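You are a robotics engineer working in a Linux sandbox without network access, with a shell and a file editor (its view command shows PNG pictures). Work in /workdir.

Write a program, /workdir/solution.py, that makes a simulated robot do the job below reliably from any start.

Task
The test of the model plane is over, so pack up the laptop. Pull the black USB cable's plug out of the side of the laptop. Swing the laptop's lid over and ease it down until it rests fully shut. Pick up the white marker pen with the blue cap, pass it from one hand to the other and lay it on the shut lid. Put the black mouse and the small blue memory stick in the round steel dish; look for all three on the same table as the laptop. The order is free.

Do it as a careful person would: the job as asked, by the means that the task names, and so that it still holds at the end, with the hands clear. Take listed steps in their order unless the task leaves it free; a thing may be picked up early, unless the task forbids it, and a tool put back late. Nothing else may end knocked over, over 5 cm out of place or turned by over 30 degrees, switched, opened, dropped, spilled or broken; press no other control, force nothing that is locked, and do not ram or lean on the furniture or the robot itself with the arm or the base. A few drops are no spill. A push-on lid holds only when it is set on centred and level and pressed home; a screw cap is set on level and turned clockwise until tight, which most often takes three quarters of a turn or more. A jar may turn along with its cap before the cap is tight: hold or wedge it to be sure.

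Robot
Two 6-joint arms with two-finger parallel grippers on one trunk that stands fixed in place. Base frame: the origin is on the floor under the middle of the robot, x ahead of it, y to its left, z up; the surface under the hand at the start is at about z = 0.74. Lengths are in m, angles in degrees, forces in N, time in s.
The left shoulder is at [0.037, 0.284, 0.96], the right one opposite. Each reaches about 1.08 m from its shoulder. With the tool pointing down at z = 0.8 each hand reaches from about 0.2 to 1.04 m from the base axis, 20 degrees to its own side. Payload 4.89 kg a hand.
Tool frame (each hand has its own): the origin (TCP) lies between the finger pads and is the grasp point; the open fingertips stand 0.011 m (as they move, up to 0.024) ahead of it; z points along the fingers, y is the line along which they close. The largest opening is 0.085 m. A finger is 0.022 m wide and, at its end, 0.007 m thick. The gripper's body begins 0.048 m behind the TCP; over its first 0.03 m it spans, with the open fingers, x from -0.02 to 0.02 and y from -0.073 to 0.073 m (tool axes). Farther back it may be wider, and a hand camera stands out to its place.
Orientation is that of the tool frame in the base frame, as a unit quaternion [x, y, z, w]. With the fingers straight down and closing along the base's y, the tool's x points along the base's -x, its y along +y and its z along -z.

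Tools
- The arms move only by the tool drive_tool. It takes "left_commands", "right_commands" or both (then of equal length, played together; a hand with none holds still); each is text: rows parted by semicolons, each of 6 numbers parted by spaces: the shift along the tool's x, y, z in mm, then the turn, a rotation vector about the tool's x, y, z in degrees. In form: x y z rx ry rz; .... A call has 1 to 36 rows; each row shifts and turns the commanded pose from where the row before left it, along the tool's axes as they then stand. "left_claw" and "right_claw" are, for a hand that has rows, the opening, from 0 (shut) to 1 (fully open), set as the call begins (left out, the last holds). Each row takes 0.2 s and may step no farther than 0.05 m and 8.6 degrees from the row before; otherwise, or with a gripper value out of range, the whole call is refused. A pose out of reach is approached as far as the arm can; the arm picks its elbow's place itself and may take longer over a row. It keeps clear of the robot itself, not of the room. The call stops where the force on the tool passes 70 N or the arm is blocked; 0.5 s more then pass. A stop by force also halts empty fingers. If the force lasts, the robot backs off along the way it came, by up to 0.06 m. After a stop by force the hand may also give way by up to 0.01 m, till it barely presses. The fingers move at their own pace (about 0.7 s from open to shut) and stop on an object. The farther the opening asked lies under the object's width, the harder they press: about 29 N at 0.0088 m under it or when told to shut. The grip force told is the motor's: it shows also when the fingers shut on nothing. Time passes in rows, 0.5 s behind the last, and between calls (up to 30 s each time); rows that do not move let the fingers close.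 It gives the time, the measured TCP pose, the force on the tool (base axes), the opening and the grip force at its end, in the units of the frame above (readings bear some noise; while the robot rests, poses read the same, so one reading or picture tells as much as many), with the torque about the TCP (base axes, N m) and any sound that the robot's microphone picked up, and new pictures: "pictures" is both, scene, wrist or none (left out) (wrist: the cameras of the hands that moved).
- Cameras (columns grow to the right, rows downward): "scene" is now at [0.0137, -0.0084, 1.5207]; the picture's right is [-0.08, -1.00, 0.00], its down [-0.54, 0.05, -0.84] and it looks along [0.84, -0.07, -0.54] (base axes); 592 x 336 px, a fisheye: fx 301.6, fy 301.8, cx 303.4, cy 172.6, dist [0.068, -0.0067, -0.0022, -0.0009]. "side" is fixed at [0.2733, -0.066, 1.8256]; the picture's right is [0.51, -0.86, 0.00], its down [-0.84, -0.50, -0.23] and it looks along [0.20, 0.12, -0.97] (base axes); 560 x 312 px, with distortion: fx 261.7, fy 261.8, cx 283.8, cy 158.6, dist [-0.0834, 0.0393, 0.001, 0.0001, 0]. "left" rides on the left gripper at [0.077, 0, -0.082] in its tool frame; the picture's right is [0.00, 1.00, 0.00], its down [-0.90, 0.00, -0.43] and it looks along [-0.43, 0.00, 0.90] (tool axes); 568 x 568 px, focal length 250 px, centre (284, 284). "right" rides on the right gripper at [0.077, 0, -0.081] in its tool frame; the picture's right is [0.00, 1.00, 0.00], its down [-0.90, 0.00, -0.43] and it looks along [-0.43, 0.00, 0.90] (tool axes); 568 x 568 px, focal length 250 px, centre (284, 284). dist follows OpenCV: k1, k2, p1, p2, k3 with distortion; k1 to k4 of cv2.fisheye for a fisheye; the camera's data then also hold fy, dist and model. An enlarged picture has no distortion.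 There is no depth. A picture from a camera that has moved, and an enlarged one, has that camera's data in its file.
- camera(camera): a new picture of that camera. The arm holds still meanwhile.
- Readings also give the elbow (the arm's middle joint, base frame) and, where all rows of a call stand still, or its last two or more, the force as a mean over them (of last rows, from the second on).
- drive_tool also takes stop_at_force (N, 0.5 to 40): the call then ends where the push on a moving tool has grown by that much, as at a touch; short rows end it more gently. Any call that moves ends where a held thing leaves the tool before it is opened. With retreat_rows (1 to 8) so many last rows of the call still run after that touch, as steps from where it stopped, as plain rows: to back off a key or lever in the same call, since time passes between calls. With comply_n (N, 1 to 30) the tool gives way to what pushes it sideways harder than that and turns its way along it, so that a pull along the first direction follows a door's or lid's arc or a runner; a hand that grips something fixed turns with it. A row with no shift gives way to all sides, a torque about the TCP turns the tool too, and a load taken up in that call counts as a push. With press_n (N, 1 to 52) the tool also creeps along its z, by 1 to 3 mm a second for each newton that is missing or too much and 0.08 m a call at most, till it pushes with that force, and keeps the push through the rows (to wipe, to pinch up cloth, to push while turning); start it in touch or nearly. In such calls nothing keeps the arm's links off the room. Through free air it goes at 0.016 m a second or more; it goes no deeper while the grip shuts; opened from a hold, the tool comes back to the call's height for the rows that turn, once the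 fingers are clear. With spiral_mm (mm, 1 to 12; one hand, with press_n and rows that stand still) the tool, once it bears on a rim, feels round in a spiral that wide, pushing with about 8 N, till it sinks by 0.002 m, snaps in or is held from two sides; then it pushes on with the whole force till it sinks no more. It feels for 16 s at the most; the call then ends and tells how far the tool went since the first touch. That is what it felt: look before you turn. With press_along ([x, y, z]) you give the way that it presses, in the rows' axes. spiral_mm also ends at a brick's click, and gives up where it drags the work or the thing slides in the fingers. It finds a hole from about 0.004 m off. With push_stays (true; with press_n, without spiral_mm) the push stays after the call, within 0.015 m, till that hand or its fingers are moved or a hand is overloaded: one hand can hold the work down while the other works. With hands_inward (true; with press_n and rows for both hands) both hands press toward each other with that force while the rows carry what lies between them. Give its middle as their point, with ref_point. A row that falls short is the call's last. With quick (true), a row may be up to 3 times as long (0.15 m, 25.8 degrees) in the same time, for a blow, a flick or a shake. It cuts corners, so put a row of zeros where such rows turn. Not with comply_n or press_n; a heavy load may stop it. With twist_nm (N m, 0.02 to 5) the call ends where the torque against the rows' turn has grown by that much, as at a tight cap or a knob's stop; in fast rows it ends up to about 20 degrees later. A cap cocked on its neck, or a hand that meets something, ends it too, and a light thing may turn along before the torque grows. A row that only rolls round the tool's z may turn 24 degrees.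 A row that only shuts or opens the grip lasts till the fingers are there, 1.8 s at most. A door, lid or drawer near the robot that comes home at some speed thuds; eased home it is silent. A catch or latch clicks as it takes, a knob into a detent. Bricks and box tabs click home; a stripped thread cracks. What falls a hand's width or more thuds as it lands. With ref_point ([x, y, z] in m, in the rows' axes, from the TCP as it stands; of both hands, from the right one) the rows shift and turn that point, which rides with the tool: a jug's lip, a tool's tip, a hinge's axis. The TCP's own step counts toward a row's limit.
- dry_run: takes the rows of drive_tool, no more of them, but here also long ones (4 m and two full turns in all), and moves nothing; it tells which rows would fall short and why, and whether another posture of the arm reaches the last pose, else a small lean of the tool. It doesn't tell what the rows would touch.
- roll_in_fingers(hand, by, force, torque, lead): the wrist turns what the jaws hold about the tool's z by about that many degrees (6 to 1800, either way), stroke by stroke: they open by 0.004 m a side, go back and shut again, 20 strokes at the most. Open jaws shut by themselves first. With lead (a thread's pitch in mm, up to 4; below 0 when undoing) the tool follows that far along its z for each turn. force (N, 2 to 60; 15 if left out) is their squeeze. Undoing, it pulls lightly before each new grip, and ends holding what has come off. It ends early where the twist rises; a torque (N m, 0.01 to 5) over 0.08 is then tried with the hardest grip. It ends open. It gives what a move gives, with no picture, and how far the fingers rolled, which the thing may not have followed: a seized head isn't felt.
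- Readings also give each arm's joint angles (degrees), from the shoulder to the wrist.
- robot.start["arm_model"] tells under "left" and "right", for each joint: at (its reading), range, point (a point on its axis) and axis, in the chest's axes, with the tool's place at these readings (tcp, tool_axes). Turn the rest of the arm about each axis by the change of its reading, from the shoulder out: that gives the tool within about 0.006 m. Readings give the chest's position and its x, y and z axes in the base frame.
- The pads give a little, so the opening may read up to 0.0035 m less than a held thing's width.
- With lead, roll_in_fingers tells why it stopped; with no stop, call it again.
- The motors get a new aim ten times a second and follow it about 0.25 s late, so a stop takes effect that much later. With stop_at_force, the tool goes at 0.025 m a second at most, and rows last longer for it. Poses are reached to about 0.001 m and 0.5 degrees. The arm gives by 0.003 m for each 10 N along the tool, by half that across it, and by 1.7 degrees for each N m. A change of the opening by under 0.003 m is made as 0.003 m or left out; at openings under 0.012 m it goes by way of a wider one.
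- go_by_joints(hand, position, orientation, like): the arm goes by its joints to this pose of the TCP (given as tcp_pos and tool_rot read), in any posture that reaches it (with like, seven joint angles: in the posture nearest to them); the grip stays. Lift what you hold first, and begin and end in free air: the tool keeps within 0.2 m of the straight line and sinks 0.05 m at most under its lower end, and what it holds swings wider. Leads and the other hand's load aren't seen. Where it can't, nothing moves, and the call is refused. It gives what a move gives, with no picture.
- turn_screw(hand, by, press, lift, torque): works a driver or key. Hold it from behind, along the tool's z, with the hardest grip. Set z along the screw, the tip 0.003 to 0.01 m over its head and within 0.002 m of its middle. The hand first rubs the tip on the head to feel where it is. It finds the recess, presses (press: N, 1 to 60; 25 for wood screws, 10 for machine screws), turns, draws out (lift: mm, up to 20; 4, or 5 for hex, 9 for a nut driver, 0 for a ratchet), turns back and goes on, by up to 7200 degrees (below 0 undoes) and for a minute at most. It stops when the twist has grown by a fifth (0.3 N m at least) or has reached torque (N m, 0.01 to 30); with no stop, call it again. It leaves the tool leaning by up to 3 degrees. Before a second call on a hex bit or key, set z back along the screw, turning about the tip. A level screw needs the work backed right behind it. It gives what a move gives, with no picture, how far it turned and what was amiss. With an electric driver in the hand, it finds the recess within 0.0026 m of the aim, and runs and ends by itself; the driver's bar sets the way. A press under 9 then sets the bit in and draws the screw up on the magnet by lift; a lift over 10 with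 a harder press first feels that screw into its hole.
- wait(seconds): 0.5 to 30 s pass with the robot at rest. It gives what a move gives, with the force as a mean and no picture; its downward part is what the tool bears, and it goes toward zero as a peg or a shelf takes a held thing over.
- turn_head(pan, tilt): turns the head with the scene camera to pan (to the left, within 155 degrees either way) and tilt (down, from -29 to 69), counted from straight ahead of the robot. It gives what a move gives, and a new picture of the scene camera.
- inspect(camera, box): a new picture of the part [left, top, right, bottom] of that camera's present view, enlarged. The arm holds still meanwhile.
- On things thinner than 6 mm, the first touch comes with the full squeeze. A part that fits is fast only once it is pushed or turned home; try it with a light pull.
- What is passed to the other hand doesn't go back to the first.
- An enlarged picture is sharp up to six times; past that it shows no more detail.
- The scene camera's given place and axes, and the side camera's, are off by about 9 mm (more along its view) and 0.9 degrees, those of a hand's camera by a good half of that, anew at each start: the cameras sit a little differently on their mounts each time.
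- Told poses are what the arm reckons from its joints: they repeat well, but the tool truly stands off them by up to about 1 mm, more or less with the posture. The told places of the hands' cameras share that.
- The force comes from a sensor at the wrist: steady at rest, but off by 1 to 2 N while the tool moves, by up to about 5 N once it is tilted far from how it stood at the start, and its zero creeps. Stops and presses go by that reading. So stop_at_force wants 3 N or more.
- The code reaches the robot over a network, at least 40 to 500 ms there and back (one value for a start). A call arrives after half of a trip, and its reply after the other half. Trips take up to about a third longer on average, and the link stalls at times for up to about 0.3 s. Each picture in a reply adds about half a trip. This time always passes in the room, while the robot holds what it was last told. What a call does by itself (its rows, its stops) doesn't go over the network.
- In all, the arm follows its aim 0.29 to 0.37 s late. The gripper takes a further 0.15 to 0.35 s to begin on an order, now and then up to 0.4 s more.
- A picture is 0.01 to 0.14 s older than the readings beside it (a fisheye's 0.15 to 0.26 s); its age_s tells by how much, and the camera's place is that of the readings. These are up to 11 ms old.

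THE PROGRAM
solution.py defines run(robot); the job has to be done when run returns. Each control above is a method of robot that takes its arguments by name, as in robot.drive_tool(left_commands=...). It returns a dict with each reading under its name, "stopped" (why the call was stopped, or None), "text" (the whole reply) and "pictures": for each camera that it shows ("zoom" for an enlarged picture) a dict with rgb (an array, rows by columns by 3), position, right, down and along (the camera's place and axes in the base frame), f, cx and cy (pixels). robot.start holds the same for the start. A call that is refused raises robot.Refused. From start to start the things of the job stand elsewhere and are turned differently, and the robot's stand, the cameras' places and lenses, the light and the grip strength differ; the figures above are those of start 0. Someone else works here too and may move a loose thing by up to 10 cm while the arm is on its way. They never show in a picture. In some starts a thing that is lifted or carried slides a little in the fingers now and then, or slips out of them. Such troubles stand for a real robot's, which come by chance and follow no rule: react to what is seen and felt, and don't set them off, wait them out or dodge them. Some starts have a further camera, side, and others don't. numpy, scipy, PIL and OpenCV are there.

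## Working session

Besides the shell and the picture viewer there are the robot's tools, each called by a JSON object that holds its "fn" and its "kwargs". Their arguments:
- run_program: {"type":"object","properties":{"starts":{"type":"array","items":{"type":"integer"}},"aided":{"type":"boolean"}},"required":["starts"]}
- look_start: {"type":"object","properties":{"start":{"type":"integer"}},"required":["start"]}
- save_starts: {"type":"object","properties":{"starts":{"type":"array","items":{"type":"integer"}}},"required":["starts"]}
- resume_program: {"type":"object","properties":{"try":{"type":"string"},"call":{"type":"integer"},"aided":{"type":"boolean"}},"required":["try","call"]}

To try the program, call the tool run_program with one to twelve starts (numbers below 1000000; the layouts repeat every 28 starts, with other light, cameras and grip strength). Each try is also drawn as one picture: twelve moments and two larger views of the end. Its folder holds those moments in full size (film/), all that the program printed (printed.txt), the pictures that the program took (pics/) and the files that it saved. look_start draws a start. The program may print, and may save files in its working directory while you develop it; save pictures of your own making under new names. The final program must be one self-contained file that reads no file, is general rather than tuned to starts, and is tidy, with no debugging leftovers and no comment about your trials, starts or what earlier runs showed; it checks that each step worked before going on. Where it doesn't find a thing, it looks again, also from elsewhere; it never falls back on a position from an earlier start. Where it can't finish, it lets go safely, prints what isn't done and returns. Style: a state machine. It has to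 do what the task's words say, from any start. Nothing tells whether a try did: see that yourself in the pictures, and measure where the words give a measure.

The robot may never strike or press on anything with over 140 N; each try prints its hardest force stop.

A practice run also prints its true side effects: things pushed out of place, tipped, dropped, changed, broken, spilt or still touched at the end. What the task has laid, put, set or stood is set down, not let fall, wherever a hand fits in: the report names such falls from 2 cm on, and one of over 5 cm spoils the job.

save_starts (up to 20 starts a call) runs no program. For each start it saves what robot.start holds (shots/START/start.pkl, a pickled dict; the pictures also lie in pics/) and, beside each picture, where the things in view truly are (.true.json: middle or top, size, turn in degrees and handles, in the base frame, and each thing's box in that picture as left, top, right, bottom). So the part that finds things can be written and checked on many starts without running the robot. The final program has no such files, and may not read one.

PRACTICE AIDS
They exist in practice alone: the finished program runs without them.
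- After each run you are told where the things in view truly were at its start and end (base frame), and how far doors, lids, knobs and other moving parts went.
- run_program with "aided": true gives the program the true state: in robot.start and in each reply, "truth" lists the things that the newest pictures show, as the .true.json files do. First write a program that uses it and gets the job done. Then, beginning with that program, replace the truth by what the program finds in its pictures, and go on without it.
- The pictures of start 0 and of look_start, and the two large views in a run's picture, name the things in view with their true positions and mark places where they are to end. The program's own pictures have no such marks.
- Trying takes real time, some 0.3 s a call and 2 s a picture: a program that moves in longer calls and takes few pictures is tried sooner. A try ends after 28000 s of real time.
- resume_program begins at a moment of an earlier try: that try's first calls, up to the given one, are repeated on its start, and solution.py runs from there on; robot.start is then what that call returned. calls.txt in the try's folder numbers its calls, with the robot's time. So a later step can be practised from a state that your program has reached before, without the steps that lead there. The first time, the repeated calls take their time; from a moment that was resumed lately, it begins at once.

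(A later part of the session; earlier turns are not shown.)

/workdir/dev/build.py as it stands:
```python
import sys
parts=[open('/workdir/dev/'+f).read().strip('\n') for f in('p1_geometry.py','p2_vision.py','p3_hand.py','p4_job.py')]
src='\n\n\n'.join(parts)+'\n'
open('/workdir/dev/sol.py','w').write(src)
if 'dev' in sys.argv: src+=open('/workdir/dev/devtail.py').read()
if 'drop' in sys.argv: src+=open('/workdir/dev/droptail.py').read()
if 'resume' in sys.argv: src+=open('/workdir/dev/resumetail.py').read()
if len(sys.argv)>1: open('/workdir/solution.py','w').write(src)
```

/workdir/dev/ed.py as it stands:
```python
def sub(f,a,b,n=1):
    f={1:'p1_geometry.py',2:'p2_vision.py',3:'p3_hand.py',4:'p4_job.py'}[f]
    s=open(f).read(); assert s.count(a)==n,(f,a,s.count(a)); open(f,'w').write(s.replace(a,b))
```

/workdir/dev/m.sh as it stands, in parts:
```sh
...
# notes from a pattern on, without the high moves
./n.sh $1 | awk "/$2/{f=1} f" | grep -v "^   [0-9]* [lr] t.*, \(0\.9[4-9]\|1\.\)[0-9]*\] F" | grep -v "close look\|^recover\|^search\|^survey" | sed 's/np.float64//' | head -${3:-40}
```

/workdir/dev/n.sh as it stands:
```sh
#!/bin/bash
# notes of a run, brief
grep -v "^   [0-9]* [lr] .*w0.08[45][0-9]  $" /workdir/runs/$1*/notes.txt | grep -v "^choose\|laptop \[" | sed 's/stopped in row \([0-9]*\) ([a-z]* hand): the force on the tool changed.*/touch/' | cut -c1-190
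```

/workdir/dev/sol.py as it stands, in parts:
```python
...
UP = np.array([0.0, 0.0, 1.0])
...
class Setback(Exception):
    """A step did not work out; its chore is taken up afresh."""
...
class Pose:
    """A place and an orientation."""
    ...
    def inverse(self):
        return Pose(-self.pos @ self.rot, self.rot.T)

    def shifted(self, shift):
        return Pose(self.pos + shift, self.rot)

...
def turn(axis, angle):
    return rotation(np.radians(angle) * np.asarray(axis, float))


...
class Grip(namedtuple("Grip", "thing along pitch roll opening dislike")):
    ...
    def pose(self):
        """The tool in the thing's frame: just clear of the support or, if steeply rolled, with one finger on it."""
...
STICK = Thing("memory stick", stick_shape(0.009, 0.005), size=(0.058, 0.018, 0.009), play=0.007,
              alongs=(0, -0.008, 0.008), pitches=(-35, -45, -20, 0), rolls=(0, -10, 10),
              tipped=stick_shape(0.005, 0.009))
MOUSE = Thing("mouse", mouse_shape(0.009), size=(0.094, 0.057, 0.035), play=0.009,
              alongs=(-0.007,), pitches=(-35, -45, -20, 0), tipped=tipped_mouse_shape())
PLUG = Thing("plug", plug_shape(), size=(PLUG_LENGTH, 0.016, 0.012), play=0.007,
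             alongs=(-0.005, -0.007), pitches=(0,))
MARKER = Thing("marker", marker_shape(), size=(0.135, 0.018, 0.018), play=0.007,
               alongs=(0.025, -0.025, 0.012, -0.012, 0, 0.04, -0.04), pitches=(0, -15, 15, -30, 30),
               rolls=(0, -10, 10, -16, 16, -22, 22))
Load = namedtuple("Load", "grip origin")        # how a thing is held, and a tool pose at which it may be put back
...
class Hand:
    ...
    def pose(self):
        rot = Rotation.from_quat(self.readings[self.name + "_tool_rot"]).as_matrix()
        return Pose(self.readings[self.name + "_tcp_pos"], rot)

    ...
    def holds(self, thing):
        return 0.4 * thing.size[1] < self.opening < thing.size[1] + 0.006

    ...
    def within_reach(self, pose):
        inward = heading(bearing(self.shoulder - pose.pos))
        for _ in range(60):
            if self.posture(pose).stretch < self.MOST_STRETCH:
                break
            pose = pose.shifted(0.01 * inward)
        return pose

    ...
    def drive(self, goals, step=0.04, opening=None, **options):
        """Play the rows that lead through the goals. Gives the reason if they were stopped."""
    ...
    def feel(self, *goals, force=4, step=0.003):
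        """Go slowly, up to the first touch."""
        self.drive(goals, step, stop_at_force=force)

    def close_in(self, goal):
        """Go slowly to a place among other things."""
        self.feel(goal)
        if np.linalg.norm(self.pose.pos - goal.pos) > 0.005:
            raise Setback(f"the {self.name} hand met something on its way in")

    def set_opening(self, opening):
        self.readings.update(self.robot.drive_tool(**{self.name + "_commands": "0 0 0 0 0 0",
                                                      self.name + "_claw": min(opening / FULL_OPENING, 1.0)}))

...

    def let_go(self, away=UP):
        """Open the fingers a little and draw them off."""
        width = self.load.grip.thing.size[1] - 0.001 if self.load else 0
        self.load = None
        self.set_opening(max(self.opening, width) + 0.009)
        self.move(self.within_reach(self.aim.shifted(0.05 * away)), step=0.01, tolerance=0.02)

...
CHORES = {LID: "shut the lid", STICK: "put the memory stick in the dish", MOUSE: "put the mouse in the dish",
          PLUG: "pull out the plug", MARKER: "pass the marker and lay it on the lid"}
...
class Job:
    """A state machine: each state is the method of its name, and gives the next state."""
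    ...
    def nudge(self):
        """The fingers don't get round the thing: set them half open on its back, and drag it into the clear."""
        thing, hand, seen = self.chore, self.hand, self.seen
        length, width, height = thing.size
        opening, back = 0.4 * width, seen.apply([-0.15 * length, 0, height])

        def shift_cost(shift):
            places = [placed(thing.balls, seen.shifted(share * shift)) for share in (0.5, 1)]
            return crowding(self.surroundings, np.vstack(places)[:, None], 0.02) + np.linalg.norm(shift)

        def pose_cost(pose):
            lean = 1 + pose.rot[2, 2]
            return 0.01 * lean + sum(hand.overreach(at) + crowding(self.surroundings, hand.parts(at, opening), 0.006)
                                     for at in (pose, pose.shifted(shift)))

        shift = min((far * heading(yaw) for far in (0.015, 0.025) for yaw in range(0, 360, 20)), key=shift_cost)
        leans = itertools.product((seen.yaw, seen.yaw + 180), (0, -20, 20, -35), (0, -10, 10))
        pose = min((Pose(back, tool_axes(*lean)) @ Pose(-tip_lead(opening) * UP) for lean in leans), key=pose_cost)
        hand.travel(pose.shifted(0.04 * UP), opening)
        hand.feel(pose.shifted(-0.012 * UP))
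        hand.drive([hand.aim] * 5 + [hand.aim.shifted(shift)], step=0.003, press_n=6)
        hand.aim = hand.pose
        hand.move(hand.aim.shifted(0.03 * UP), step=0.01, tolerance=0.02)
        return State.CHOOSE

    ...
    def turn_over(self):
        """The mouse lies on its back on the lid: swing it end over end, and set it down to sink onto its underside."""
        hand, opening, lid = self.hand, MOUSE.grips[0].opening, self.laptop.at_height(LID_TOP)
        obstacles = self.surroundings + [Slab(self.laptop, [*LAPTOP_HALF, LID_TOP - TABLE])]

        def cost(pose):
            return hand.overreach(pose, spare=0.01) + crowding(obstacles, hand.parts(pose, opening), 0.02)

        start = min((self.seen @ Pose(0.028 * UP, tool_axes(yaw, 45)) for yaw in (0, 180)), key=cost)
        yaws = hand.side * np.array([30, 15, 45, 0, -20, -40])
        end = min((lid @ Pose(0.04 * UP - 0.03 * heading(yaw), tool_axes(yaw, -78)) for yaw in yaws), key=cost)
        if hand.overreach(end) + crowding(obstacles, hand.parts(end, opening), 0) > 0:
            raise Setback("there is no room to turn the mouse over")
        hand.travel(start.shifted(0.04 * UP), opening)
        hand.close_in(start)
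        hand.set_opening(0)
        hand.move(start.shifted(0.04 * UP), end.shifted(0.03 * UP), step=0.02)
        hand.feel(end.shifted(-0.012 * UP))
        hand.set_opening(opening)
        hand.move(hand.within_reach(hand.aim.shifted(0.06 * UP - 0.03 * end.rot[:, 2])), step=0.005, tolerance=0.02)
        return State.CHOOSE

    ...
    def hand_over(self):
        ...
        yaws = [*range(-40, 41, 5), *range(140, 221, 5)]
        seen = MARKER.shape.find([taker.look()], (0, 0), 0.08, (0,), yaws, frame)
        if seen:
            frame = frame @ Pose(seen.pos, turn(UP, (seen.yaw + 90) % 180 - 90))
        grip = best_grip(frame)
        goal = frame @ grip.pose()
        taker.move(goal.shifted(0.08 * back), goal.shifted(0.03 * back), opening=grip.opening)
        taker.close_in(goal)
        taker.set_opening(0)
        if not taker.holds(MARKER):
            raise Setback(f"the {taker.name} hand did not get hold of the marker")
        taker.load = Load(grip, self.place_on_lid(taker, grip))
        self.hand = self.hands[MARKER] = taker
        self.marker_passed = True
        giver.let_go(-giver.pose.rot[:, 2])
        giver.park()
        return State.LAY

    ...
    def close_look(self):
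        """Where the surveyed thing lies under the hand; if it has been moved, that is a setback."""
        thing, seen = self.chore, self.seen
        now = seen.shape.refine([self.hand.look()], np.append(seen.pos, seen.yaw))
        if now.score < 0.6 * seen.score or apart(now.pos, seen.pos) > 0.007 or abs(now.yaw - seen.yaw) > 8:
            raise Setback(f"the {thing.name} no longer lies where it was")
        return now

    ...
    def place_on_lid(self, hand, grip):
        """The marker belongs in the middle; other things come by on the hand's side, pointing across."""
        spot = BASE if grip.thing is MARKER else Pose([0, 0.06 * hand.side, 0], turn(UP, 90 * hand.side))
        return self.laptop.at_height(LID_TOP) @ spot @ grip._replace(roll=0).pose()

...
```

View /workdir/dev/v/a.png

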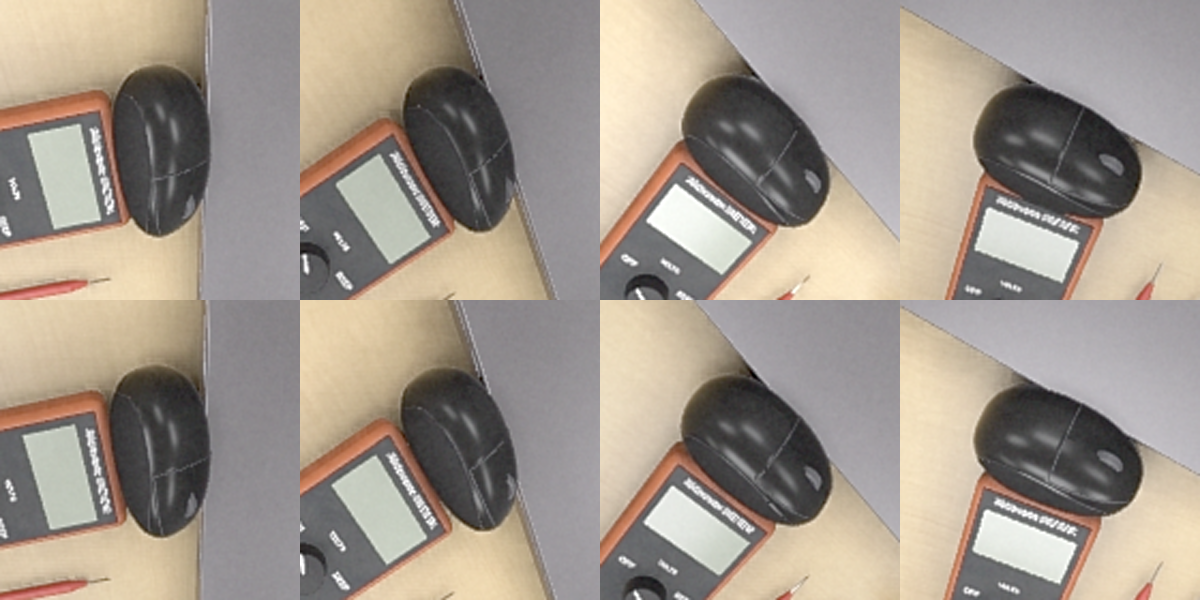

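```bash
cd /workdir/dev && python3 - <<'EOF'
from ed import sub
sub(3, '''    def close_in(self, goal):
        """Go slowly to a place among other things."""
        self.feel(goal)
        if np.linalg.norm(self.pose.pos - goal.pos) > 0.005:
''','''    def close_in(self, goal, tolerance=0.005):
        """Go slowly to a place among other things."""
        self.feel(goal)
        if np.linalg.norm(self.pose.pos - goal.pos) > tolerance:
''')
sub(4, '''            self.close_look()
        hand.close_in(goal)
''','''            self.close_look()
        hand.close_in(goal, max(0.005, 0.3 * thing.size[2]))
''')
EOF
cat > markertail.py <<'EOF'


# ---- dev only: drops made on purpose
_init=Job.__init__
def _drop_init(job,robot):
    for c in (PLUG,STICK,MOUSE): CHORES.pop(c,None)
    _init(job,robot)
    rng=np.random.default_rng(SEED+int(1e4*abs(sum(robot.start['right_tcp_pos'])))+int(robot.start['pictures']['left']['rgb'].sum())%1000)
    plan=[rng.uniform(0.1,0.45),rng.uniform(0.4,1)]; late=[1]
    orig=job.carry
    def drop(hand,text):
        load=hand.load; roll=rng.choice([0,0,8,-8])
        frame=hand.aim@load.grip.pose().inverse()
        hand.move(hand.within_reach((frame@Pose([rng.uniform(-.006,.006),rng.uniform(-.006,.006),0.003],turn([1,0,0],roll))@load.grip.pose())),tolerance=0.03)
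        hand.set_opening(hand.opening+0.012); hand.set_opening(0)
        raise Setback('TEST drop %s'%text)
    def carry(hand,goal,floor,obstacles):
        import sys
        if plan and not job.marker_passed and sys._getframe(1).f_code.co_name!='put_back':
            f=plan.pop(0)
            mv=hand.move
            def move(*goals,**k): hand.move=mv; mv(*goals[:max(2,int(f*len(goals)+rng.random()))],**k)
            hand.move=move; orig(hand,goal,floor,obstacles); drop(hand,'at %.2f'%f)
        orig(hand,goal,floor,obstacles)
    job.carry=carry
    lay=job.lay
    def lay2():
        if late: late.pop(); drop(job.hand,'after the pass')
        return lay()
    job.lay=lay2
Job.__init__=_drop_init
SEED=1
EOF
sed -i "s|^if len(sys.argv)>1|if 'marker' in sys.argv: src+=open('/workdir/dev/markertail.py').read()\nif len(sys.argv)>1|" build.py && python3 build.py dev marker
```

```text
(no output)
```

{"fn": "run_program", "kwargs": {"starts": [204,205,206,207,208,209,210]}}

```text
start 204: the program ran to its end; ended at 416 s after 192 calls; force stops 0; side effects: none; picture: runs/030_start204/film.png
truly, at the start (base frame, m): large data plug middle [0.613, -0.067, 0.748], turned 0.0 degrees; laptop lid middle [0.687, 0.103, 0.859], turned to 108.0 degrees (shut 0.0, open 130.0); marker pen middle [0.61, 0.307, 0.749], turned -10.0 degrees; laptop middle [0.545, 0.103, 0.747], turned 90.0 degrees; wireless mouse middle [0.486, -0.191, 0.758], turned 69.0 degrees; dish top [1.037, -0.05, 0.754], turned 171.0 degrees; usb stick middle [0.45, -0.29, 0.744], turned 90.0 degrees; steel parts dish middle [1.037, -0.05, 0.761], turned 171.0 degrees; soldering station plug middle [0.472, 0.4, 0.818], turned 90.0 degrees; ctrl key middle [0.535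, 0.235, 0.756], slid to -0.0 (shut 0.0, open 0.001); fn key middle [0.535, 0.215, 0.756], slid to -0.0 (shut 0.0, open 0.001); shift key middle [0.556, 0.225, 0.756], slid to -0.0 (shut 0.0, open 0.001); menu key middle [0.535, 0.196, 0.756], slid to -0.0 (shut 0.0, open 0.001); caps key middle [0.575, 0.23, 0.756], slid to -0.0 (shut 0.0, open 0.001); letter z key middle [0.556, 0.194, 0.756], slid to -0.0 (shut 0.0, open 0.001); alt key middle [0.535, 0.177, 0.756], slid to -0.0 (shut 0.0, open 0.001)
truly, at the end (base frame, m): large data plug middle [0.613, -0.067, 0.748], turned 0.0 degrees; laptop lid middle [0.545, 0.103, 0.76], turned to -0.0 degrees (shut 0.0, open 130.0); marker pen middle [0.548, 0.102, 0.77], turned 1.0 degrees; laptop middle [0.545, 0.103, 0.747], turned 90.0 degrees; wireless mouse middle [0.486, -0.191, 0.758], turned 69.0 degrees; dish top [1.037, -0.05, 0.754], turned 171.0 degrees; usb stick middle [0.45, -0.29, 0.744], turned 90.0 degrees; steel parts dish middle [1.037, -0.05, 0.761], turned 171.0 degrees; hot glue gun plug middle [0.472, 0.65, 0.818], turned 90.0 degrees; soldering station plug middle [0.472, 0.4, 0.818], turned 90.0 degrees; hot glue gun cord middle [0.544, 0.634, 0.748]; short flat screwdriver middle [0.462, -0.441, 0.747], turned 98.0 degrees; long cross-head screwdriver middle [0.449, -0.433, 0.748], turned 98.0 degrees; short cross-head screwdriver middle [0.472, -0.435, 0.747], turned 98.0 degrees; narrow flat screwdriver middle [0.482, -0.426, 0.748], turned 98.0 degrees; wide flat screwdriver middle [0.494, -0.424, 0.748], turned 98.0 degrees
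truly, parts that move: laptop lid turns from 0 (shut) to 130 (open) degrees: 108 at the start, -0 to 108 on the way, -0 at the end; ctrl key slides from 0 (shut) to 1 (open) mm: -0 at the start, -0 to -0 on the way, -0 at the end; fn key slides from 0 (shut) to 1 (open) mm: -0 at the start, -0 to -0 on the way, -0 at the end; shift key slides from 0 (shut) to 1 (open) mm: -0 at the start, -0 to -0 on the way, -0 at the end; menu key slides from 0 (shut) to 1 (open) mm: -0 at the start, -0 to -0 on the way, -0 at the end; caps key slides from 0 (shut) to 1 (open) mm: -0 at the start, -0 to -0 on the way, -0 at the end; letter z key slides from 0 (shut) to 1 (open) mm: -0 at the start, -0 to -0 on the way, -0 at the end; alt key slides from 0 (shut) to 1 (open) mm: -0 at the start, -0 to -0 on the way, -0 at the end
FETCH: TEST drop at 0.34
FETCH: TEST drop at 0.91
LAY: TEST drop after the pass
The laptop is packed up.

start 205: the program ran to its end; ended at 480 s after 223 calls; force stops 0; side effects: none; picture: runs/030_start205/film.png
truly, at the start (base frame, m): large data plug middle [0.613, -0.067, 0.748], turned 0.0 degrees; laptop lid middle [0.687, 0.103, 0.859], turned to 108.0 degrees (shut 0.0, open 130.0); marker pen middle [0.533, 0.31, 0.749], turned 178.0 degrees; laptop middle [0.545, 0.103, 0.747], turned 90.0 degrees; wireless mouse middle [0.486, -0.191, 0.758], turned 69.0 degrees; dish top [1.022, -0.052, 0.754], turned -87.0 degrees; usb stick middle [0.45, -0.29, 0.744], turned 90.0 degrees; steel parts dish middle [1.022, -0.052, 0.761], turned -87.0 degrees; right mouse button middle [0.504, -0.172, 0.764], slid to -0.0 (shut 0.0, open 0.001); soldering station plug middle [0.472, 0.4, 0.818], turned 90.0 degrees; left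 mouse button middle [0.485, -0.165, 0.764], slid to -0.0 (shut 0.0, open 0.001); servo power cable middle [0.571, -0.172, 0.746]; usb data cable middle [0.595, -0.166, 0.746]; small data plug middle [0.662, -0.229, 0.754], turned -159.0 degrees; cross servo horn middle [0.62, -0.208, 0.742], turned 112.0 degrees; white jumper wire middle [0.597, -0.15, 0.741]
truly, at the end (base frame, m): large data plug middle [0.613, -0.067, 0.748], turned 0.0 degrees; laptop lid middle [0.545, 0.104, 0.76], turned to -0.0 degrees (shut 0.0, open 130.0); marker pen middle [0.55, 0.099, 0.77], turned 179.0 degrees; laptop middle [0.545, 0.104, 0.747], turned 90.0 degrees; wireless mouse middle [0.486, -0.191, 0.758], turned 69.0 degrees; dish top [1.022, -0.052, 0.754], turned -87.0 degrees; usb stick middle [0.45, -0.29, 0.744], turned 90.0 degrees; steel parts dish middle [1.022, -0.052, 0.761], turned -87.0 degrees; hot glue gun plug middle [0.472, 0.65, 0.818], turned 90.0 degrees; soldering station plug middle [0.472, 0.4, 0.818], turned 90.0 degrees; hot glue gun cord middle [0.544, 0.634, 0.748]; short flat screwdriver middle [0.462, -0.441, 0.747], turned 98.0 degrees; long cross-head screwdriver middle [0.449, -0.433, 0.748], turned 98.0 degrees; short cross-head screwdriver middle [0.472, -0.435, 0.747], turned 98.0 degrees; narrow flat screwdriver middle [0.482, -0.426, 0.748], turned 98.0 degrees; wide flat screwdriver middle [0.494, -0.424, 0.748], turned 98.0 degrees
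truly, parts that move: laptop lid turns from 0 (shut) to 130 (open) degrees: 108 at the start, -0 to 108 on the way, -0 at the end; right mouse button slides from 0 (shut) to 1 (open) mm: -0 at the start, -0 to -0 on the way, -0 at the end; left mouse button slides from 0 (shut) to 1 (open) mm: -0 at the start, -0 to -0 on the way, -0 at the end; left aileron turns from 0 (shut) to 30 (open) degrees: -0 at the start, -0 to -0 on the way, -0 at the end; screwdriver case lid turns from 0 (shut) to 180 (open) degrees: 180 at the start, 180 to 180 on the way, 180 at the end; seven key slides from 0 (shut) to 1 (open) mm: -0 at the start, -0 to -0 on the way, -0 at the end; eight key slides from 0 (shut) to 1 (open) mm: -0 at the start, -0 to -0 on the way, -0 at the end; six key slides from 0 (shut) to 1 (open) mm: -0 at the start, -0 to -0 on the way, -0 at the end
FETCH: TEST drop at 0.12
GRASP: the marker no longer lies where it was
FETCH: TEST drop at 0.99
LAY: TEST drop after the pass
The laptop is packed up.

start 206: the program ran to its end; ended at 613 s after 300 calls; force stops 0; side effects: marker on the floor; marker was dropped, not set down; picture: runs/030_start206/film.png
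truly, at the start (base frame, m): large data plug middle [0.546, -0.104, 0.748], turned 7.0 degrees; laptop lid middle [0.597, 0.075, 0.859], turned to 108.1 degrees (shut 0.0, open 130.0); marker pen middle [0.45, 0.434, 0.749], turned -94.0 degrees; laptop middle [0.456, 0.057, 0.747], turned 97.0 degrees; wireless mouse middle [0.436, -0.241, 0.758], turned 69.0 degrees; dish top [0.959, -0.116, 0.754], turned -97.0 degrees; usb stick middle [0.4, -0.34, 0.744], turned 90.0 degrees; steel parts dish middle [0.959, -0.116, 0.761], turned -97.0 degrees; three key middle [0.514, 0.142, 0.756], slid to -0.0 (shut 0.0, open 0.001); four key middle [0.516, 0.123, 0.756], slid to -0.0 (shut 0.0, open 0.001); two key middle [0.511, 0.161, 0.756], slid to -0.0 (shut 0.0, open 0.001); five key middle [0.518, 0.105, 0.756], slid to -0.0 (shut 0.0, open 0.001); letter e key middle [0.496, 0.13, 0.756], slid to -0.0 (shut 0.0, open 0.001); one key middle [0.509, 0.18, 0.756], slid to -0.0 (shut 0.0, open 0.001); letter w key middle [0.494, 0.149, 0.756], slid to -0.0 (shut 0.0, open 0.001); letter r key middle [0.498, 0.112, 0.756], slid to -0.0 (shut 0.0, open 0.001)
truly, at the end (base frame, m): large data plug middle [0.546, -0.104, 0.748], turned 7.0 degrees; laptop lid middle [0.456, 0.057, 0.76], turned to -0.0 degrees (shut 0.0, open 130.0); marker pen middle [0.084, 0.723, 0.009], turned -5.0 degrees; laptop middle [0.456, 0.057, 0.747], turned 97.0 degrees; wireless mouse middle [0.436, -0.241, 0.758], turned 69.0 degrees; dish top [0.959, -0.116, 0.754], turned -97.0 degrees; usb stick middle [0.4, -0.34, 0.744], turned 90.0 degrees; steel parts dish middle [0.959, -0.116, 0.761], turned -97.0 degrees; left aileron middle [0.507, -0.465, 0.768], turned to -0.0 degrees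 (shut 0.0, open 30.0); hot glue gun cord middle [0.494, 0.584, 0.748]; soldering station plug middle [0.422, 0.35, 0.818], turned 90.0 degrees; short flat screwdriver middle [0.412, -0.491, 0.747], turned 98.0 degrees; short cross-head screwdriver middle [0.422, -0.485, 0.747], turned 98.0 degrees; wide flat screwdriver middle [0.444, -0.474, 0.748], turned 98.0 degrees; narrow flat screwdriver middle [0.432, -0.476, 0.748], turned 98.0 degrees; long cross-head screwdriver middle [0.399, -0.483, 0.748], turned 98.0 degrees
truly, parts that move: laptop lid turns from 0 (shut) to 130 (open) degrees: 108.1 at the start, -0 to 108.1 on the way, -0 at the end; three key slides from 0 (shut) to 1 (open) mm: -0 at the start, -0 to -0 on the way, -0 at the end; four key slides from 0 (shut) to 1 (open) mm: -0 at the start, -0 to -0 on the way, -0 at the end; two key slides from 0 (shut) to 1 (open) mm: -0 at the start, -0 to -0 on the way, -0 at the end; five key slides from 0 (shut) to 1 (open) mm: -0 at the start, -0 to -0 on the way, -0 at the end; letter e key slides from 0 (shut) to 1 (open) mm: -0 at the start, -0 to -0 on the way, -0 at the end; one key slides from 0 (shut) to 1 (open) mm: -0 at the start, -0 to -0 on the way, -0 at the end; letter w key slides from 0 (shut) to 1 (open) mm: -0 at the start, -0 to -0 on the way, -0 at the end
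FETCH: TEST drop at 0.22
GRASP: the left hand met something on its way in
FETCH: TEST drop at 0.67
SEARCH: the marker is nowhere to be seen
SEARCH: the marker is nowhere to be seen
SEARCH: the marker is nowhere to be seen
SEARCH: the marker is nowhere to be seen
SEARCH: the marker is nowhere to be seen
Not done: pass the marker and lay it on the lid.

start 207: the program ran to its end; ended at 453 s after 194 calls; force stops 0; side effects: none; picture: runs/030_start207/film.png
truly, at the start (base frame, m): large data plug middle [0.512, -0.073, 0.748], turned 4.0 degrees; laptop lid middle [0.575, 0.102, 0.859], turned to 108.1 degrees (shut 0.0, open 130.0); marker pen middle [0.388, 0.31, 0.749], turned -13.0 degrees; laptop middle [0.433, 0.093, 0.747], turned 94.0 degrees; wireless mouse middle [0.386, -0.191, 0.758], turned 69.0 degrees; dish top [0.994, -0.068, 0.754], turned 105.0 degrees; usb stick middle [0.35, -0.29, 0.744], turned 90.0 degrees; steel parts dish middle [0.994, -0.068, 0.761], turned 105.0 degrees; small data plug middle [0.562, -0.229, 0.754], turned -159.0 degrees; right mouse button middle [0.404, -0.172, 0.764], slid to -0.0 (shut 0.0, open 0.001); usb data cable middle [0.495, -0.17, 0.746]; cross servo horn middle [0.52, -0.208, 0.742], turned 112.0 degrees; servo power cable middle [0.471, -0.172, 0.746]; mouse wheel middle [0.396, -0.166, 0.761], turned to -0.0 degrees (shut 0.0, open 360.0); cross servo horn middle [0.549, -0.182, 0.742], turned 130.0 degrees; left mouse button middle [0.385, -0.165, 0.764], slid to -0.0 (shut 0.0, open 0.001)
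truly, at the end (base frame, m): large data plug middle [0.512, -0.073, 0.748], turned 4.0 degrees; laptop lid middle [0.433, 0.093, 0.76], turned to -0.0 degrees (shut 0.0, open 130.0); marker pen middle [0.432, 0.096, 0.771], turned -176.0 degrees; laptop middle [0.433, 0.093, 0.747], turned 94.0 degrees; wireless mouse middle [0.386, -0.191, 0.758], turned 69.0 degrees; dish top [0.994, -0.068, 0.754], turned 105.0 degrees; usb stick middle [0.35, -0.29, 0.744], turned 90.0 degrees; steel parts dish middle [0.994, -0.068, 0.761], turned 105.0 degrees; hot glue gun plug middle [0.372, 0.65, 0.818], turned 90.0 degrees; soldering station plug middle [0.372, 0.4, 0.818], turned 90.0 degrees; rudder middle [0.665, -0.541, 0.834], turned to 0.0 degrees (shut 0.0, open 30.0); soldering iron middle [0.565, 0.52, 0.785], turned -180.0 degrees; hot glue gun cord middle [0.444, 0.634, 0.748]; left elevator middle [0.583, -0.571, 0.76], turned to -0.0 degrees (shut 0.0, open 30.0); soldering iron stand middle [0.54, 0.52, 0.77], turned 90.0 degrees; soldering station middle [0.535, 0.4, 0.786], turned 90.0 degrees
truly, parts that move: laptop lid turns from 0 (shut) to 130 (open) degrees: 108.1 at the start, -0 to 108.1 on the way, -0 at the end; right mouse button slides from 0 (shut) to 1 (open) mm: -0 at the start, -0 to -0 on the way, -0 at the end; mouse wheel turns from 0 (shut) to 360 (open) degrees: -0 at the start, -0 to -0 on the way, -0 at the end; left mouse button slides from 0 (shut) to 1 (open) mm: -0 at the start, -0 to -0 on the way, -0 at the end; rudder turns from 0 (shut) to 30 (open) degrees: 0 at the start, 0 to 0 on the way, 0 at the end; left elevator turns from 0 (shut) to 30 (open) degrees: -0 at the start, -0 to -0 on the way, -0 at the end; left aileron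 turns from 0 (shut) to 30 (open) degrees: -0 at the start, -0 to -0 on the way, -0 at the end; esc key slides from 0 (shut) to 1 (open) mm: -0 at the start, -0 to -0 on the way, -0 at the end
FETCH: TEST drop at 0.16
FETCH: the marker slipped out of the left hand
LAY: TEST drop after the pass
The laptop is packed up.

start 208: the program ran to its end; ended at 459 s after 192 calls; force stops 0; side effects: none; picture: runs/030_start208/film.png
truly, at the start (base frame, m): large data plug middle [0.503, -0.002, 0.748], turned 1.0 degrees; laptop lid middle [0.573, 0.17, 0.859], turned to 108.1 degrees (shut 0.0, open 130.0); marker pen middle [0.391, 0.36, 0.749], turned -174.0 degrees; laptop middle [0.431, 0.167, 0.747], turned 91.0 degrees; wireless mouse middle [0.336, -0.141, 0.758], turned 69.0 degrees; dish top [0.899, -0.001, 0.754], turned 91.0 degrees; usb stick middle [0.3, -0.24, 0.744], turned 90.0 degrees; steel parts dish middle [0.899, -0.001, 0.761], turned 91.0 degrees; soldering heat dial middle [0.553, 0.47, 0.788], turned to -100.0 degrees (shut -100.0, open 100.0); soldering station middle [0.485, 0.45, 0.786], turned 90.0 degrees; esc key middle [0.496, 0.302, 0.756], slid to -0.0 (shut 0.0, open 0.001); one key middle [0.497, 0.283, 0.756], slid to -0.0 (shut 0.0, open 0.001); two key middle [0.497, 0.264, 0.756], slid to -0.0 (shut 0.0, open 0.001); tab key middle [0.477, 0.297, 0.756], slid to -0.0 (shut 0.0, open 0.001); letter q key middle [0.478, 0.274, 0.756], slid to -0.0 (shut 0.0, open 0.001); three key middle [0.497, 0.246, 0.756], slid to -0.0 (shut 0.0, open 0.001)
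truly, at the end (base frame, m): large data plug middle [0.503, -0.002, 0.748], turned 1.0 degrees; laptop lid middle [0.431, 0.167, 0.76], turned to -0.0 degrees (shut 0.0, open 130.0); marker pen middle [0.44, 0.167, 0.77], turned -178.0 degrees; laptop middle [0.431, 0.167, 0.747], turned 91.0 degrees; wireless mouse middle [0.336, -0.141, 0.758], turned 69.0 degrees; dish top [0.899, -0.001, 0.754], turned 91.0 degrees; usb stick middle [0.3, -0.24, 0.744], turned 90.0 degrees; steel parts dish middle [0.899, -0.001, 0.761], turned 91.0 degrees; rudder middle [0.615, -0.491, 0.834], turned to 0.0 degrees (shut 0.0, open 30.0); soldering iron middle [0.515, 0.57, 0.785], turned -180.0 degrees; hot glue gun plug middle [0.322, 0.7, 0.818], turned 90.0 degrees; soldering station plug middle [0.322, 0.45, 0.818], turned 90.0 degrees; soldering station middle [0.485, 0.45, 0.786], turned 90.0 degrees; left elevator middle [0.533, -0.521, 0.76], turned to -0.0 degrees (shut 0.0, open 30.0); soldering iron stand middle [0.49, 0.57, 0.77], turned 90.0 degrees; hot glue gun cord middle [0.394, 0.684, 0.748]
truly, parts that move: laptop lid turns from 0 (shut) to 130 (open) degrees: 108.1 at the start, -0 to 108.1 on the way, -0 at the end; soldering heat dial turns from -100 (shut) to 100 (open) degrees: -100 at the start, -100 to -100 on the way, -100 at the end; esc key slides from 0 (shut) to 1 (open) mm: -0 at the start, -0 to -0 on the way, -0 at the end; one key slides from 0 (shut) to 1 (open) mm: -0 at the start, -0 to -0 on the way, -0 at the end; two key slides from 0 (shut) to 1 (open) mm: -0 at the start, -0 to -0 on the way, -0 at the end; tab key slides from 0 (shut) to 1 (open) mm: -0 at the start, -0 to -0 on the way, -0 at the end; letter q key slides from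 0 (shut) to 1 (open) mm: -0 at the start, -0 to -0 on the way, -0 at the end; three key slides from 0 (shut) to 1 (open) mm: -0 at the start, -0 to -0 on the way, -0 at the end
FETCH: TEST drop at 0.30
FETCH: TEST drop at 0.63
LAY: TEST drop after the pass
The laptop is packed up.

start 209: the program ran to its end; ended at 694 s after 319 calls; force stops 0; side effects: none; picture: runs/030_start209/film.png
truly, at the start (base frame, m): large data plug middle [0.563, -0.017, 0.748], turned 0.0 degrees; laptop lid middle [0.637, 0.153, 0.859], turned to 108.0 degrees (shut 0.0, open 130.0); marker pen middle [0.47, 0.35, 0.749], turned -180.0 degrees; laptop middle [0.495, 0.153, 0.747], turned 90.0 degrees; wireless mouse middle [0.436, -0.141, 0.758], turned 69.0 degrees; dish top [0.954, -0.02, 0.754], turned -87.0 degrees; usb stick middle [0.4, -0.24, 0.744], turned 90.0 degrees; steel parts dish middle [0.954, -0.02, 0.761], turned -87.0 degrees; letter z key middle [0.506, 0.244, 0.756], slid to -0.0 (shut 0.0, open 0.001); menu key middle [0.485, 0.246, 0.756], slid to -0.0 (shut 0.0, open 0.001); soldering station plug middle [0.422, 0.45, 0.818], turned 90.0 degrees; letter a key middle [0.525, 0.253, 0.756], slid to -0.0 (shut 0.0, open 0.001); letter x key middle [0.506, 0.225, 0.756], slid to -0.0 (shut 0.0, open 0.001); fn key middle [0.485, 0.265, 0.756], slid to -0.0 (shut 0.0, open 0.001); letter s key middle [0.525, 0.234, 0.756], slid to -0.0 (shut 0.0, open 0.001); shift key middle [0.506, 0.275, 0.756], slid to -0.0 (shut 0.0, open 0.001)
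truly, at the end (base frame, m): large data plug middle [0.563, -0.017, 0.748], turned 0.0 degrees; laptop lid middle [0.495, 0.153, 0.76], turned to -0.0 degrees (shut 0.0, open 130.0); marker pen middle [0.502, 0.158, 0.772], turned -1.0 degrees; laptop middle [0.495, 0.153, 0.747], turned 90.0 degrees; wireless mouse middle [0.436, -0.141, 0.758], turned 69.0 degrees; dish top [0.954, -0.02, 0.754], turned -87.0 degrees; usb stick middle [0.4, -0.24, 0.744], turned 90.0 degrees; steel parts dish middle [0.954, -0.02, 0.761], turned -87.0 degrees; soldering station plug middle [0.422, 0.45, 0.818], turned 90.0 degrees; soldering station middle [0.585, 0.45, 0.786], turned 90.0 degrees; soldering iron middle [0.615, 0.57, 0.785], turned -180.0 degrees; hot glue gun cord middle [0.494, 0.684, 0.748]; soldering station cord middle [0.469, 0.445, 0.752]; soldering iron stand middle [0.59, 0.57, 0.77], turned 90.0 degrees; rudder middle [0.715, -0.491, 0.834], turned to 0.0 degrees (shut 0.0, open 30.0); left elevator middle [0.633, -0.521, 0.76], turned to -0.0 degrees (shut 0.0, open 30.0)
truly, parts that move: laptop lid turns from 0 (shut) to 130 (open) degrees: 108 at the start, -0 to 108 on the way, -0 at the end; letter z key slides from 0 (shut) to 1 (open) mm: -0 at the start, -0 to -0 on the way, -0 at the end; menu key slides from 0 (shut) to 1 (open) mm: -0 at the start, -0 to -0 on the way, -0 at the end; letter a key slides from 0 (shut) to 1 (open) mm: -0 at the start, -0 to -0 on the way, -0 at the end; letter x key slides from 0 (shut) to 1 (open) mm: -0 at the start, -0 to -0 on the way, -0 at the end; fn key slides from 0 (shut) to 1 (open) mm: -0 at the start, -0 to -0 on the way, -0 at the end; letter s key slides from 0 (shut) to 1 (open) mm: -0 at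 the start, -0 to -0 on the way, -0 at the end; shift key slides from 0 (shut) to 1 (open) mm: -0 at the start, -0 to -0 on the way, -0 at the end
FETCH: TEST drop at 0.12
GRASP: the left hand met something on its way in
GRASP: the left hand met something on its way in
FETCH: TEST drop at 0.59
FETCH: the marker slipped out of the left hand
LAY: TEST drop after the pass
The laptop is packed up.

start 210: the program ran to its end; ended at 391 s after 192 calls; force stops 0; side effects: none; picture: runs/030_start210/film.png
truly, at the start (base frame, m): large data plug middle [0.563, -0.117, 0.748], turned 0.0 degrees; laptop lid middle [0.637, 0.053, 0.859], turned to 108.0 degrees (shut 0.0, open 130.0); marker pen middle [0.47, 0.25, 0.749], turned -180.0 degrees; laptop middle [0.495, 0.053, 0.747], turned 90.0 degrees; wireless mouse middle [0.436, -0.241, 0.758], turned 69.0 degrees; dish top [1.025, -0.096, 0.754], turned 96.0 degrees; usb stick middle [0.4, -0.34, 0.744], turned 90.0 degrees; steel parts dish middle [1.025, -0.096, 0.761], turned 96.0 degrees; letter q key middle [0.544, 0.159, 0.756], slid to -0.0 (shut 0.0, open 0.001); letter a key middle [0.525, 0.153, 0.756], slid to -0.0 (shut 0.0, open 0.001); caps key middle [0.525, 0.18, 0.756], slid to -0.0 (shut 0.0, open 0.001); tab key middle [0.544, 0.183, 0.756], slid to -0.0 (shut 0.0, open 0.001); letter w key middle [0.544, 0.14, 0.756], slid to -0.0 (shut 0.0, open 0.001); one key middle [0.563, 0.168, 0.756], slid to -0.0 (shut 0.0, open 0.001); two key middle [0.563, 0.15, 0.756], slid to -0.0 (shut 0.0, open 0.001); letter s key middle [0.525, 0.134, 0.756], slid to -0.0 (shut 0.0, open 0.001)
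truly, at the end (base frame, m): large data plug middle [0.563, -0.117, 0.748], turned 0.0 degrees; laptop lid middle [0.495, 0.053, 0.76], turned to -0.0 degrees (shut 0.0, open 130.0); marker pen middle [0.501, 0.048, 0.77], turned 180.0 degrees; laptop middle [0.495, 0.053, 0.747], turned 90.0 degrees; wireless mouse middle [0.436, -0.241, 0.758], turned 69.0 degrees; dish top [1.025, -0.096, 0.754], turned 96.0 degrees; usb stick middle [0.4, -0.34, 0.744], turned 90.0 degrees; steel parts dish middle [1.025, -0.096, 0.761], turned 96.0 degrees; left aileron middle [0.507, -0.465, 0.768], turned to -0.0 degrees (shut 0.0, open 30.0); hot glue gun cord middle [0.494, 0.584, 0.748]; soldering station plug middle [0.422, 0.35, 0.818], turned 90.0 degrees; short flat screwdriver middle [0.412, -0.491, 0.747], turned 98.0 degrees; short cross-head screwdriver middle [0.422, -0.485, 0.747], turned 98.0 degrees; wide flat screwdriver middle [0.444, -0.474, 0.748], turned 98.0 degrees; narrow flat screwdriver middle [0.432, -0.476, 0.748], turned 98.0 degrees; long cross-head screwdriver middle [0.399, -0.483, 0.748], turned 98.0 degrees
truly, parts that move: laptop lid turns from 0 (shut) to 130 (open) degrees: 108 at the start, -0 to 108 on the way, -0 at the end; letter q key slides from 0 (shut) to 1 (open) mm: -0 at the start, -0 to -0 on the way, -0 at the end; letter a key slides from 0 (shut) to 1 (open) mm: -0 at the start, -0 to -0 on the way, -0 at the end; caps key slides from 0 (shut) to 1 (open) mm: -0 at the start, -0 to -0 on the way, -0 at the end; tab key slides from 0 (shut) to 1 (open) mm: -0 at the start, -0 to -0 on the way, -0 at the end; letter w key slides from 0 (shut) to 1 (open) mm: -0 at the start, -0 to -0 on the way, -0 at the end; one key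 slides from 0 (shut) to 1 (open) mm: -0 at the start, -0 to -0 on the way, -0 at the end; two key slides from 0 (shut) to 1 (open) mm: -0 at the start, -0 to -0 on the way, -0 at the end
FETCH: TEST drop at 0.44
FETCH: TEST drop at 0.80
LAY: TEST drop after the pass
The laptop is packed up.
```

```bash
cd /workdir/dev && ./n.sh 030_start206 | grep -v "^   [0-9]* [lr] t.*, \(0\.9[4-9]\|1\.\)[0-9]*\] F" | sed 's/np.float64//' | sed -n 7,66p; echo; ./n.sh 030_start209 | grep -v "^   [0-9]* [lr] t.*, \(0\.9[4-9]\|1\.\)[0-9]*\] F" | sed 's/np.float64//' | grep -v "close look" | sed -n 20,80p
```

```text
search call 12
  seen marker [0.4527 0.4379 0.74  ] -95 s0.89 
survey call 22
  seen marker [0.4512 0.4332 0.74  ] -95 s0.93 
grasp call 42
   43 l t108 p[0.4698, 0.4544, 0.8309] F[0.2, -0.9, -0.7] w0.0276  
  close look marker d[0.6 0.7] yaw0.2 s0.91/0.93
   45 l t112 p[0.4708, 0.4538, 0.7918] F[-0.1, -1.1, -0.8] w0.0276 G 
  close look marker d[1.8 0.5] yaw0.2 s0.91/0.93
   47 l t115 p[0.4617, 0.4536, 0.7708] F[0.4, -0.4, 0.0] w0.0272 G touch
   48 l t117 p[0.4617, 0.4536, 0.7707] F[0.2, -0.7, -0.6] w0.0168  
  grip ((0.025), 15, 22, 0.0278, 0.28)
lift call 48
   49 l t119 p[0.4724, 0.4542, 0.7826] F[-0.1, -0.5, -0.9] w0.0168  
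fetch call 49
   50 l t121 p[0.4708, 0.3845, 0.8721] F[-0.8, -0.6, -1.1] w0.0168  
   51 l t122 p[0.4706, 0.3804, 0.8751] F[-0.1, -0.6, -1.4] w0.0168  
   52 l t124 p[0.4706, 0.3804, 0.8751] F[0.0, -0.5, -1.1] w0.0284  
   53 l t125 p[0.4706, 0.3804, 0.875] F[-0.1, -0.5, -1.3] w0.0000  
  SETBACK TEST drop at 0.22
recover call 53
   54 l t126 p[0.4706, 0.3804, 0.875] F[-0.1, -0.5, -1.1] w0.0000  
   55 l t128 p[0.4706, 0.3804, 0.8751] F[0.1, -0.7, -0.9] w0.0100  
   56 l t129 p[0.4793, 0.3736, 0.9236] F[-0.4, -0.7, -0.6] w0.0100  
search call 58
  seen marker [0.4531 0.3659 0.74  ] -92 s0.85 
survey call 62
  seen marker [0.4528 0.3656 0.74  ] -93 s0.92 
grasp call 80
nudge call 80
   81 l t189 p[0.4585, 0.3997, 0.8184] F[0.0, 0.4, 0.6] w0.0080  
   82 l t190 p[0.4591, 0.3998, 0.8173] F[2.4, 0.6, 0.8] w0.0080 G touch
   83 l t194 p[0.4787, 0.393, 0.8079] F[-9.6, 4.2, 7.3] w0.0068  
   84 l t195 p[0.4812, 0.3924, 0.8357] F[0.2, 0.3, -0.7] w0.0080  
search call 84
  seen marker [0.4534 0.3661 0.74  ] -92 s0.81 
survey call 89
  seen marker [0.4528 0.3658 0.74  ] -93 s0.92 
grasp call 107
   108 l t251 p[0.4671, 0.3958, 0.8318] F[0.5, -0.4, 0.1] w0.0276  
  close look marker d[ 0.3 -0.3] yaw-0.2 s0.92/0.92
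   110 l t254 p[0.4671, 0.3961, 0.813] F[-0.8, 0.1, -0.2] w0.0276 G touch
  SETBACK the left hand met something on its way in
recover call 110
   111 l t255 p[0.4656, 0.3963, 0.8136] F[-5.5, 0.3, 2.8] w0.0360  
   112 l t257 p[0.4742, 0.4088, 0.8613] F[0.6, 0.6, 0.2] w0.0368  
search call 114
  seen marker [0.4531 0.3663 0.74  ] -92 s0.80 
survey call 118
  seen marker [0.4528 0.366  0.74  ] -93 s0.92 
grasp call 136
   137 l t313 p[0.472, 0.4112, 0.8315] F[0.5, 0.5, -0.5] w0.0276  
  close look marker d[-0.9 -0.1] yaw-0.2 s0.88/0.92
   139 l t317 p[0.4722, 0.4116, 0.7908] F[0.1, 0.1, 0.0] w0.0276 G 
  close look marker d[-0.6 -0.3] yaw-0.7 s0.81/0.92
   141 l t320 p[0.4646, 0.4121, 0.7713] F[0.0, 0.5, 0.4] w0.0276 G touch
   142 l t322 p[0.4646, 0.4121, 0.7713] F[0.4, 0.4, -0.4] w0.0168  
  grip ((-0.04), 30, -22, 0.0278, 0.4)
lift call 142
   143 l t324 p[0.4817, 0.422, 0.7831] F[-0.7, -0.5, -0.9] w0.0168  

   50 l t117 p[0.4336, 0.3262, 0.8059] F[-0.2, 0.7, -0.1] w0.0204  
   51 l t118 p[0.4386, 0.3261, 0.8081] F[-0.1, 0.4, 0.0] w0.0204  
   52 l t119 p[0.4387, 0.3261, 0.8081] F[-0.1, 0.4, 0.1] w0.0328  
   53 l t121 p[0.4387, 0.3262, 0.8081] F[-0.1, 0.1, 0.3] w0.0000  
  SETBACK TEST drop at 0.12
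recover call 53
   54 l t122 p[0.4387, 0.3262, 0.8081] F[0.1, 0.1, 0.1] w0.0000  
   55 l t123 p[0.4387, 0.3261, 0.8081] F[-0.1, 0.2, 0.1] w0.0100  
   56 l t125 p[0.4448, 0.3304, 0.8573] F[0.0, 0.3, 0.1] w0.0100  
search call 58
  seen marker [0.4759 0.3409 0.74  ] 178 s0.89 
survey call 62
  seen marker [0.4761 0.3412 0.74  ] 178 s0.94 
grasp call 80
   82 l t185 p[0.4391, 0.355, 0.8317] F[0.8, 0.3, 0.3] w0.0280  
   84 l t189 p[0.4388, 0.3551, 0.7911] F[0.3, 0.4, 0.2] w0.0280 G 
   86 l t191 p[0.4392, 0.3534, 0.7855] F[0.5, 0.5, 0.3] w0.0280 G touch
  SETBACK the left hand met something on its way in
recover call 86
   87 l t192 p[0.4392, 0.3535, 0.7856] F[0.4, 0.6, 0.4] w0.0372  
   88 l t194 p[0.4454, 0.3599, 0.8345] F[0.4, 0.4, -0.5] w0.0372  
search call 90
  seen marker [0.4764 0.3409 0.74  ] 178 s0.92 
survey call 94
  seen marker [0.4763 0.3409 0.74  ] 178 s0.94 
grasp call 112
   114 l t260 p[0.4388, 0.3544, 0.8321] F[0.7, 0.2, -0.1] w0.0276  
   116 l t264 p[0.4396, 0.3545, 0.7923] F[0.3, 0.5, 0.0] w0.0276 G 
   118 l t266 p[0.4399, 0.3536, 0.7853] F[0.3, -0.1, -0.3] w0.0276 G touch
  SETBACK the left hand met something on its way in
recover call 118
   119 l t267 p[0.4398, 0.3529, 0.7851] F[0.3, 0.1, 0.0] w0.0368  
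   120 l t269 p[0.4455, 0.359, 0.8341] F[0.2, 0.4, -0.4] w0.0368  
search call 122
  seen marker [0.4763 0.3412 0.74  ] 178 s0.92 
survey call 126
  seen marker [0.4764 0.3409 0.74  ] 178 s0.94 
grasp call 144
nudge call 144
   145 l t328 p[0.4958, 0.3398, 0.8225] F[0.4, -0.3, 0.4] w0.0072  
   146 l t332 p[0.4962, 0.3402, 0.7799] F[0.2, 0.0, 1.3] w0.0072 G touch
   147 l t336 p[0.4718, 0.3406, 0.7794] F[3.1, -0.1, 5.2] w0.0076  
   148 l t337 p[0.4709, 0.3399, 0.8069] F[-0.1, -0.1, 0.1] w0.0072  
search call 148
  seen marker [0.4547 0.3403 0.74  ] 178 s0.94 
survey call 153
  seen marker [0.4545 0.3406 0.74  ] 178 s0.94 
grasp call 171
   173 l t397 p[0.4211, 0.3497, 0.8342] F[0.0, 0.7, 0.1] w0.0324  
   175 l t400 p[0.4218, 0.3496, 0.7936] F[-0.1, 0.6, 0.2] w0.0324 G 
   177 l t403 p[0.4215, 0.3454, 0.7706] F[0.0, 0.6, 0.0] w0.0324 G 
   178 l t404 p[0.4216, 0.3455, 0.7707] F[-0.1, 1.0, 0.2] w0.0180  
  grip ((0.04), 30, 10, 0.032, 0.28)
lift call 178
   179 l t407 p[0.4218, 0.3453, 0.782] F[-0.2, 1.1, -1.1] w0.0180  
fetch call 179
   180 l t414 p[0.4449, 0.2386, 0.8083] F[1.5, -0.4, 0.9] w0.0180  
   181 l t415 p[0.4469, 0.2373, 0.8114] F[1.3, -0.5, 0.4] w0.0180  
   182 l t417 p[0.4469, 0.2374, 0.8114] F[1.2, -0.5, 0.8] w0.0304  
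   183 l t418 p[0.4469, 0.2374, 0.8114] F[1.1, -0.6, 0.8] w0.0000  
  SETBACK TEST drop at 0.59
```

```bash
cd /workdir/dev && python3 - <<'EOF'
from ed import sub
sub(3, '''    def let_go(self, away=UP):
''','''    def take(self, grip, origin):
        """Shut the fingers, and check that the thing is between them."""
        self.set_opening(0)
        if not self.holds(grip.thing):
            raise Setback(f"the {self.name} hand did not get hold of the {grip.thing.name}")
        self.load = Load(grip, origin)

    def let_go(self, away=UP):
''')
sub(4, '''        hand.set_opening(0)
        if not hand.holds(thing):
            raise Setback(f"the fingers did not get hold of the {thing.name}")
        hand.load = Load(grip, goal)
''','''        hand.take(grip, goal)
''')
sub(4, '''        taker.set_opening(0)
        if not taker.holds(MARKER):
            raise Setback(f"the {taker.name} hand did not get hold of the marker")
        taker.load = Load(grip, self.place_on_lid(taker, grip))
''','''        taker.take(grip, self.place_on_lid(taker, grip))
''')
sub(4, '''        hand.close_in(start)
        hand.set_opening(0)
''','''        hand.close_in(start)
        hand.take(MOUSE.grips[0], start)
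''')
sub(4, '''        hand.set_opening(opening)
        hand.move(hand.within_reach(hand.aim.shifted(0.06 * UP - 0.03 * end.rot[:, 2])), step=0.005, tolerance=0.02)
''','''        hand.let_go(UP - 0.5 * end.rot[:, 2])
''')
sub(4, '''        hand.feel(pose.shifted(-0.012 * UP))
        hand.drive(''','''        hand.close_in(pose.shifted(-0.012 * UP), tolerance=0.02)
        hand.drive(''')
EOF
python3 build.py dev && python3 -m pyflakes sol.py; awk 'length>120' sol.py; python3 - <<'EOF'
import re,collections
s=open('/workdir/dev/sol.py').read()
c=collections.Counter(re.findall(r'[A-Za-z_]\w*',s))
print([n for n in re.findall(r'def (\w+)|^([A-Z_]+) =|self\.(\w+)',s,re.M) for n in n if n and c[n]==1])
EOF
```

```text
['__matmul__', 'choose', 'verify', 'recover', 'review', 'shut_lid', 'scout_dish', 'nudge', 'topple', 'turn_over', 'lift', 'fetch', 'hand_over']
python3.13: No module named pyflakes
```

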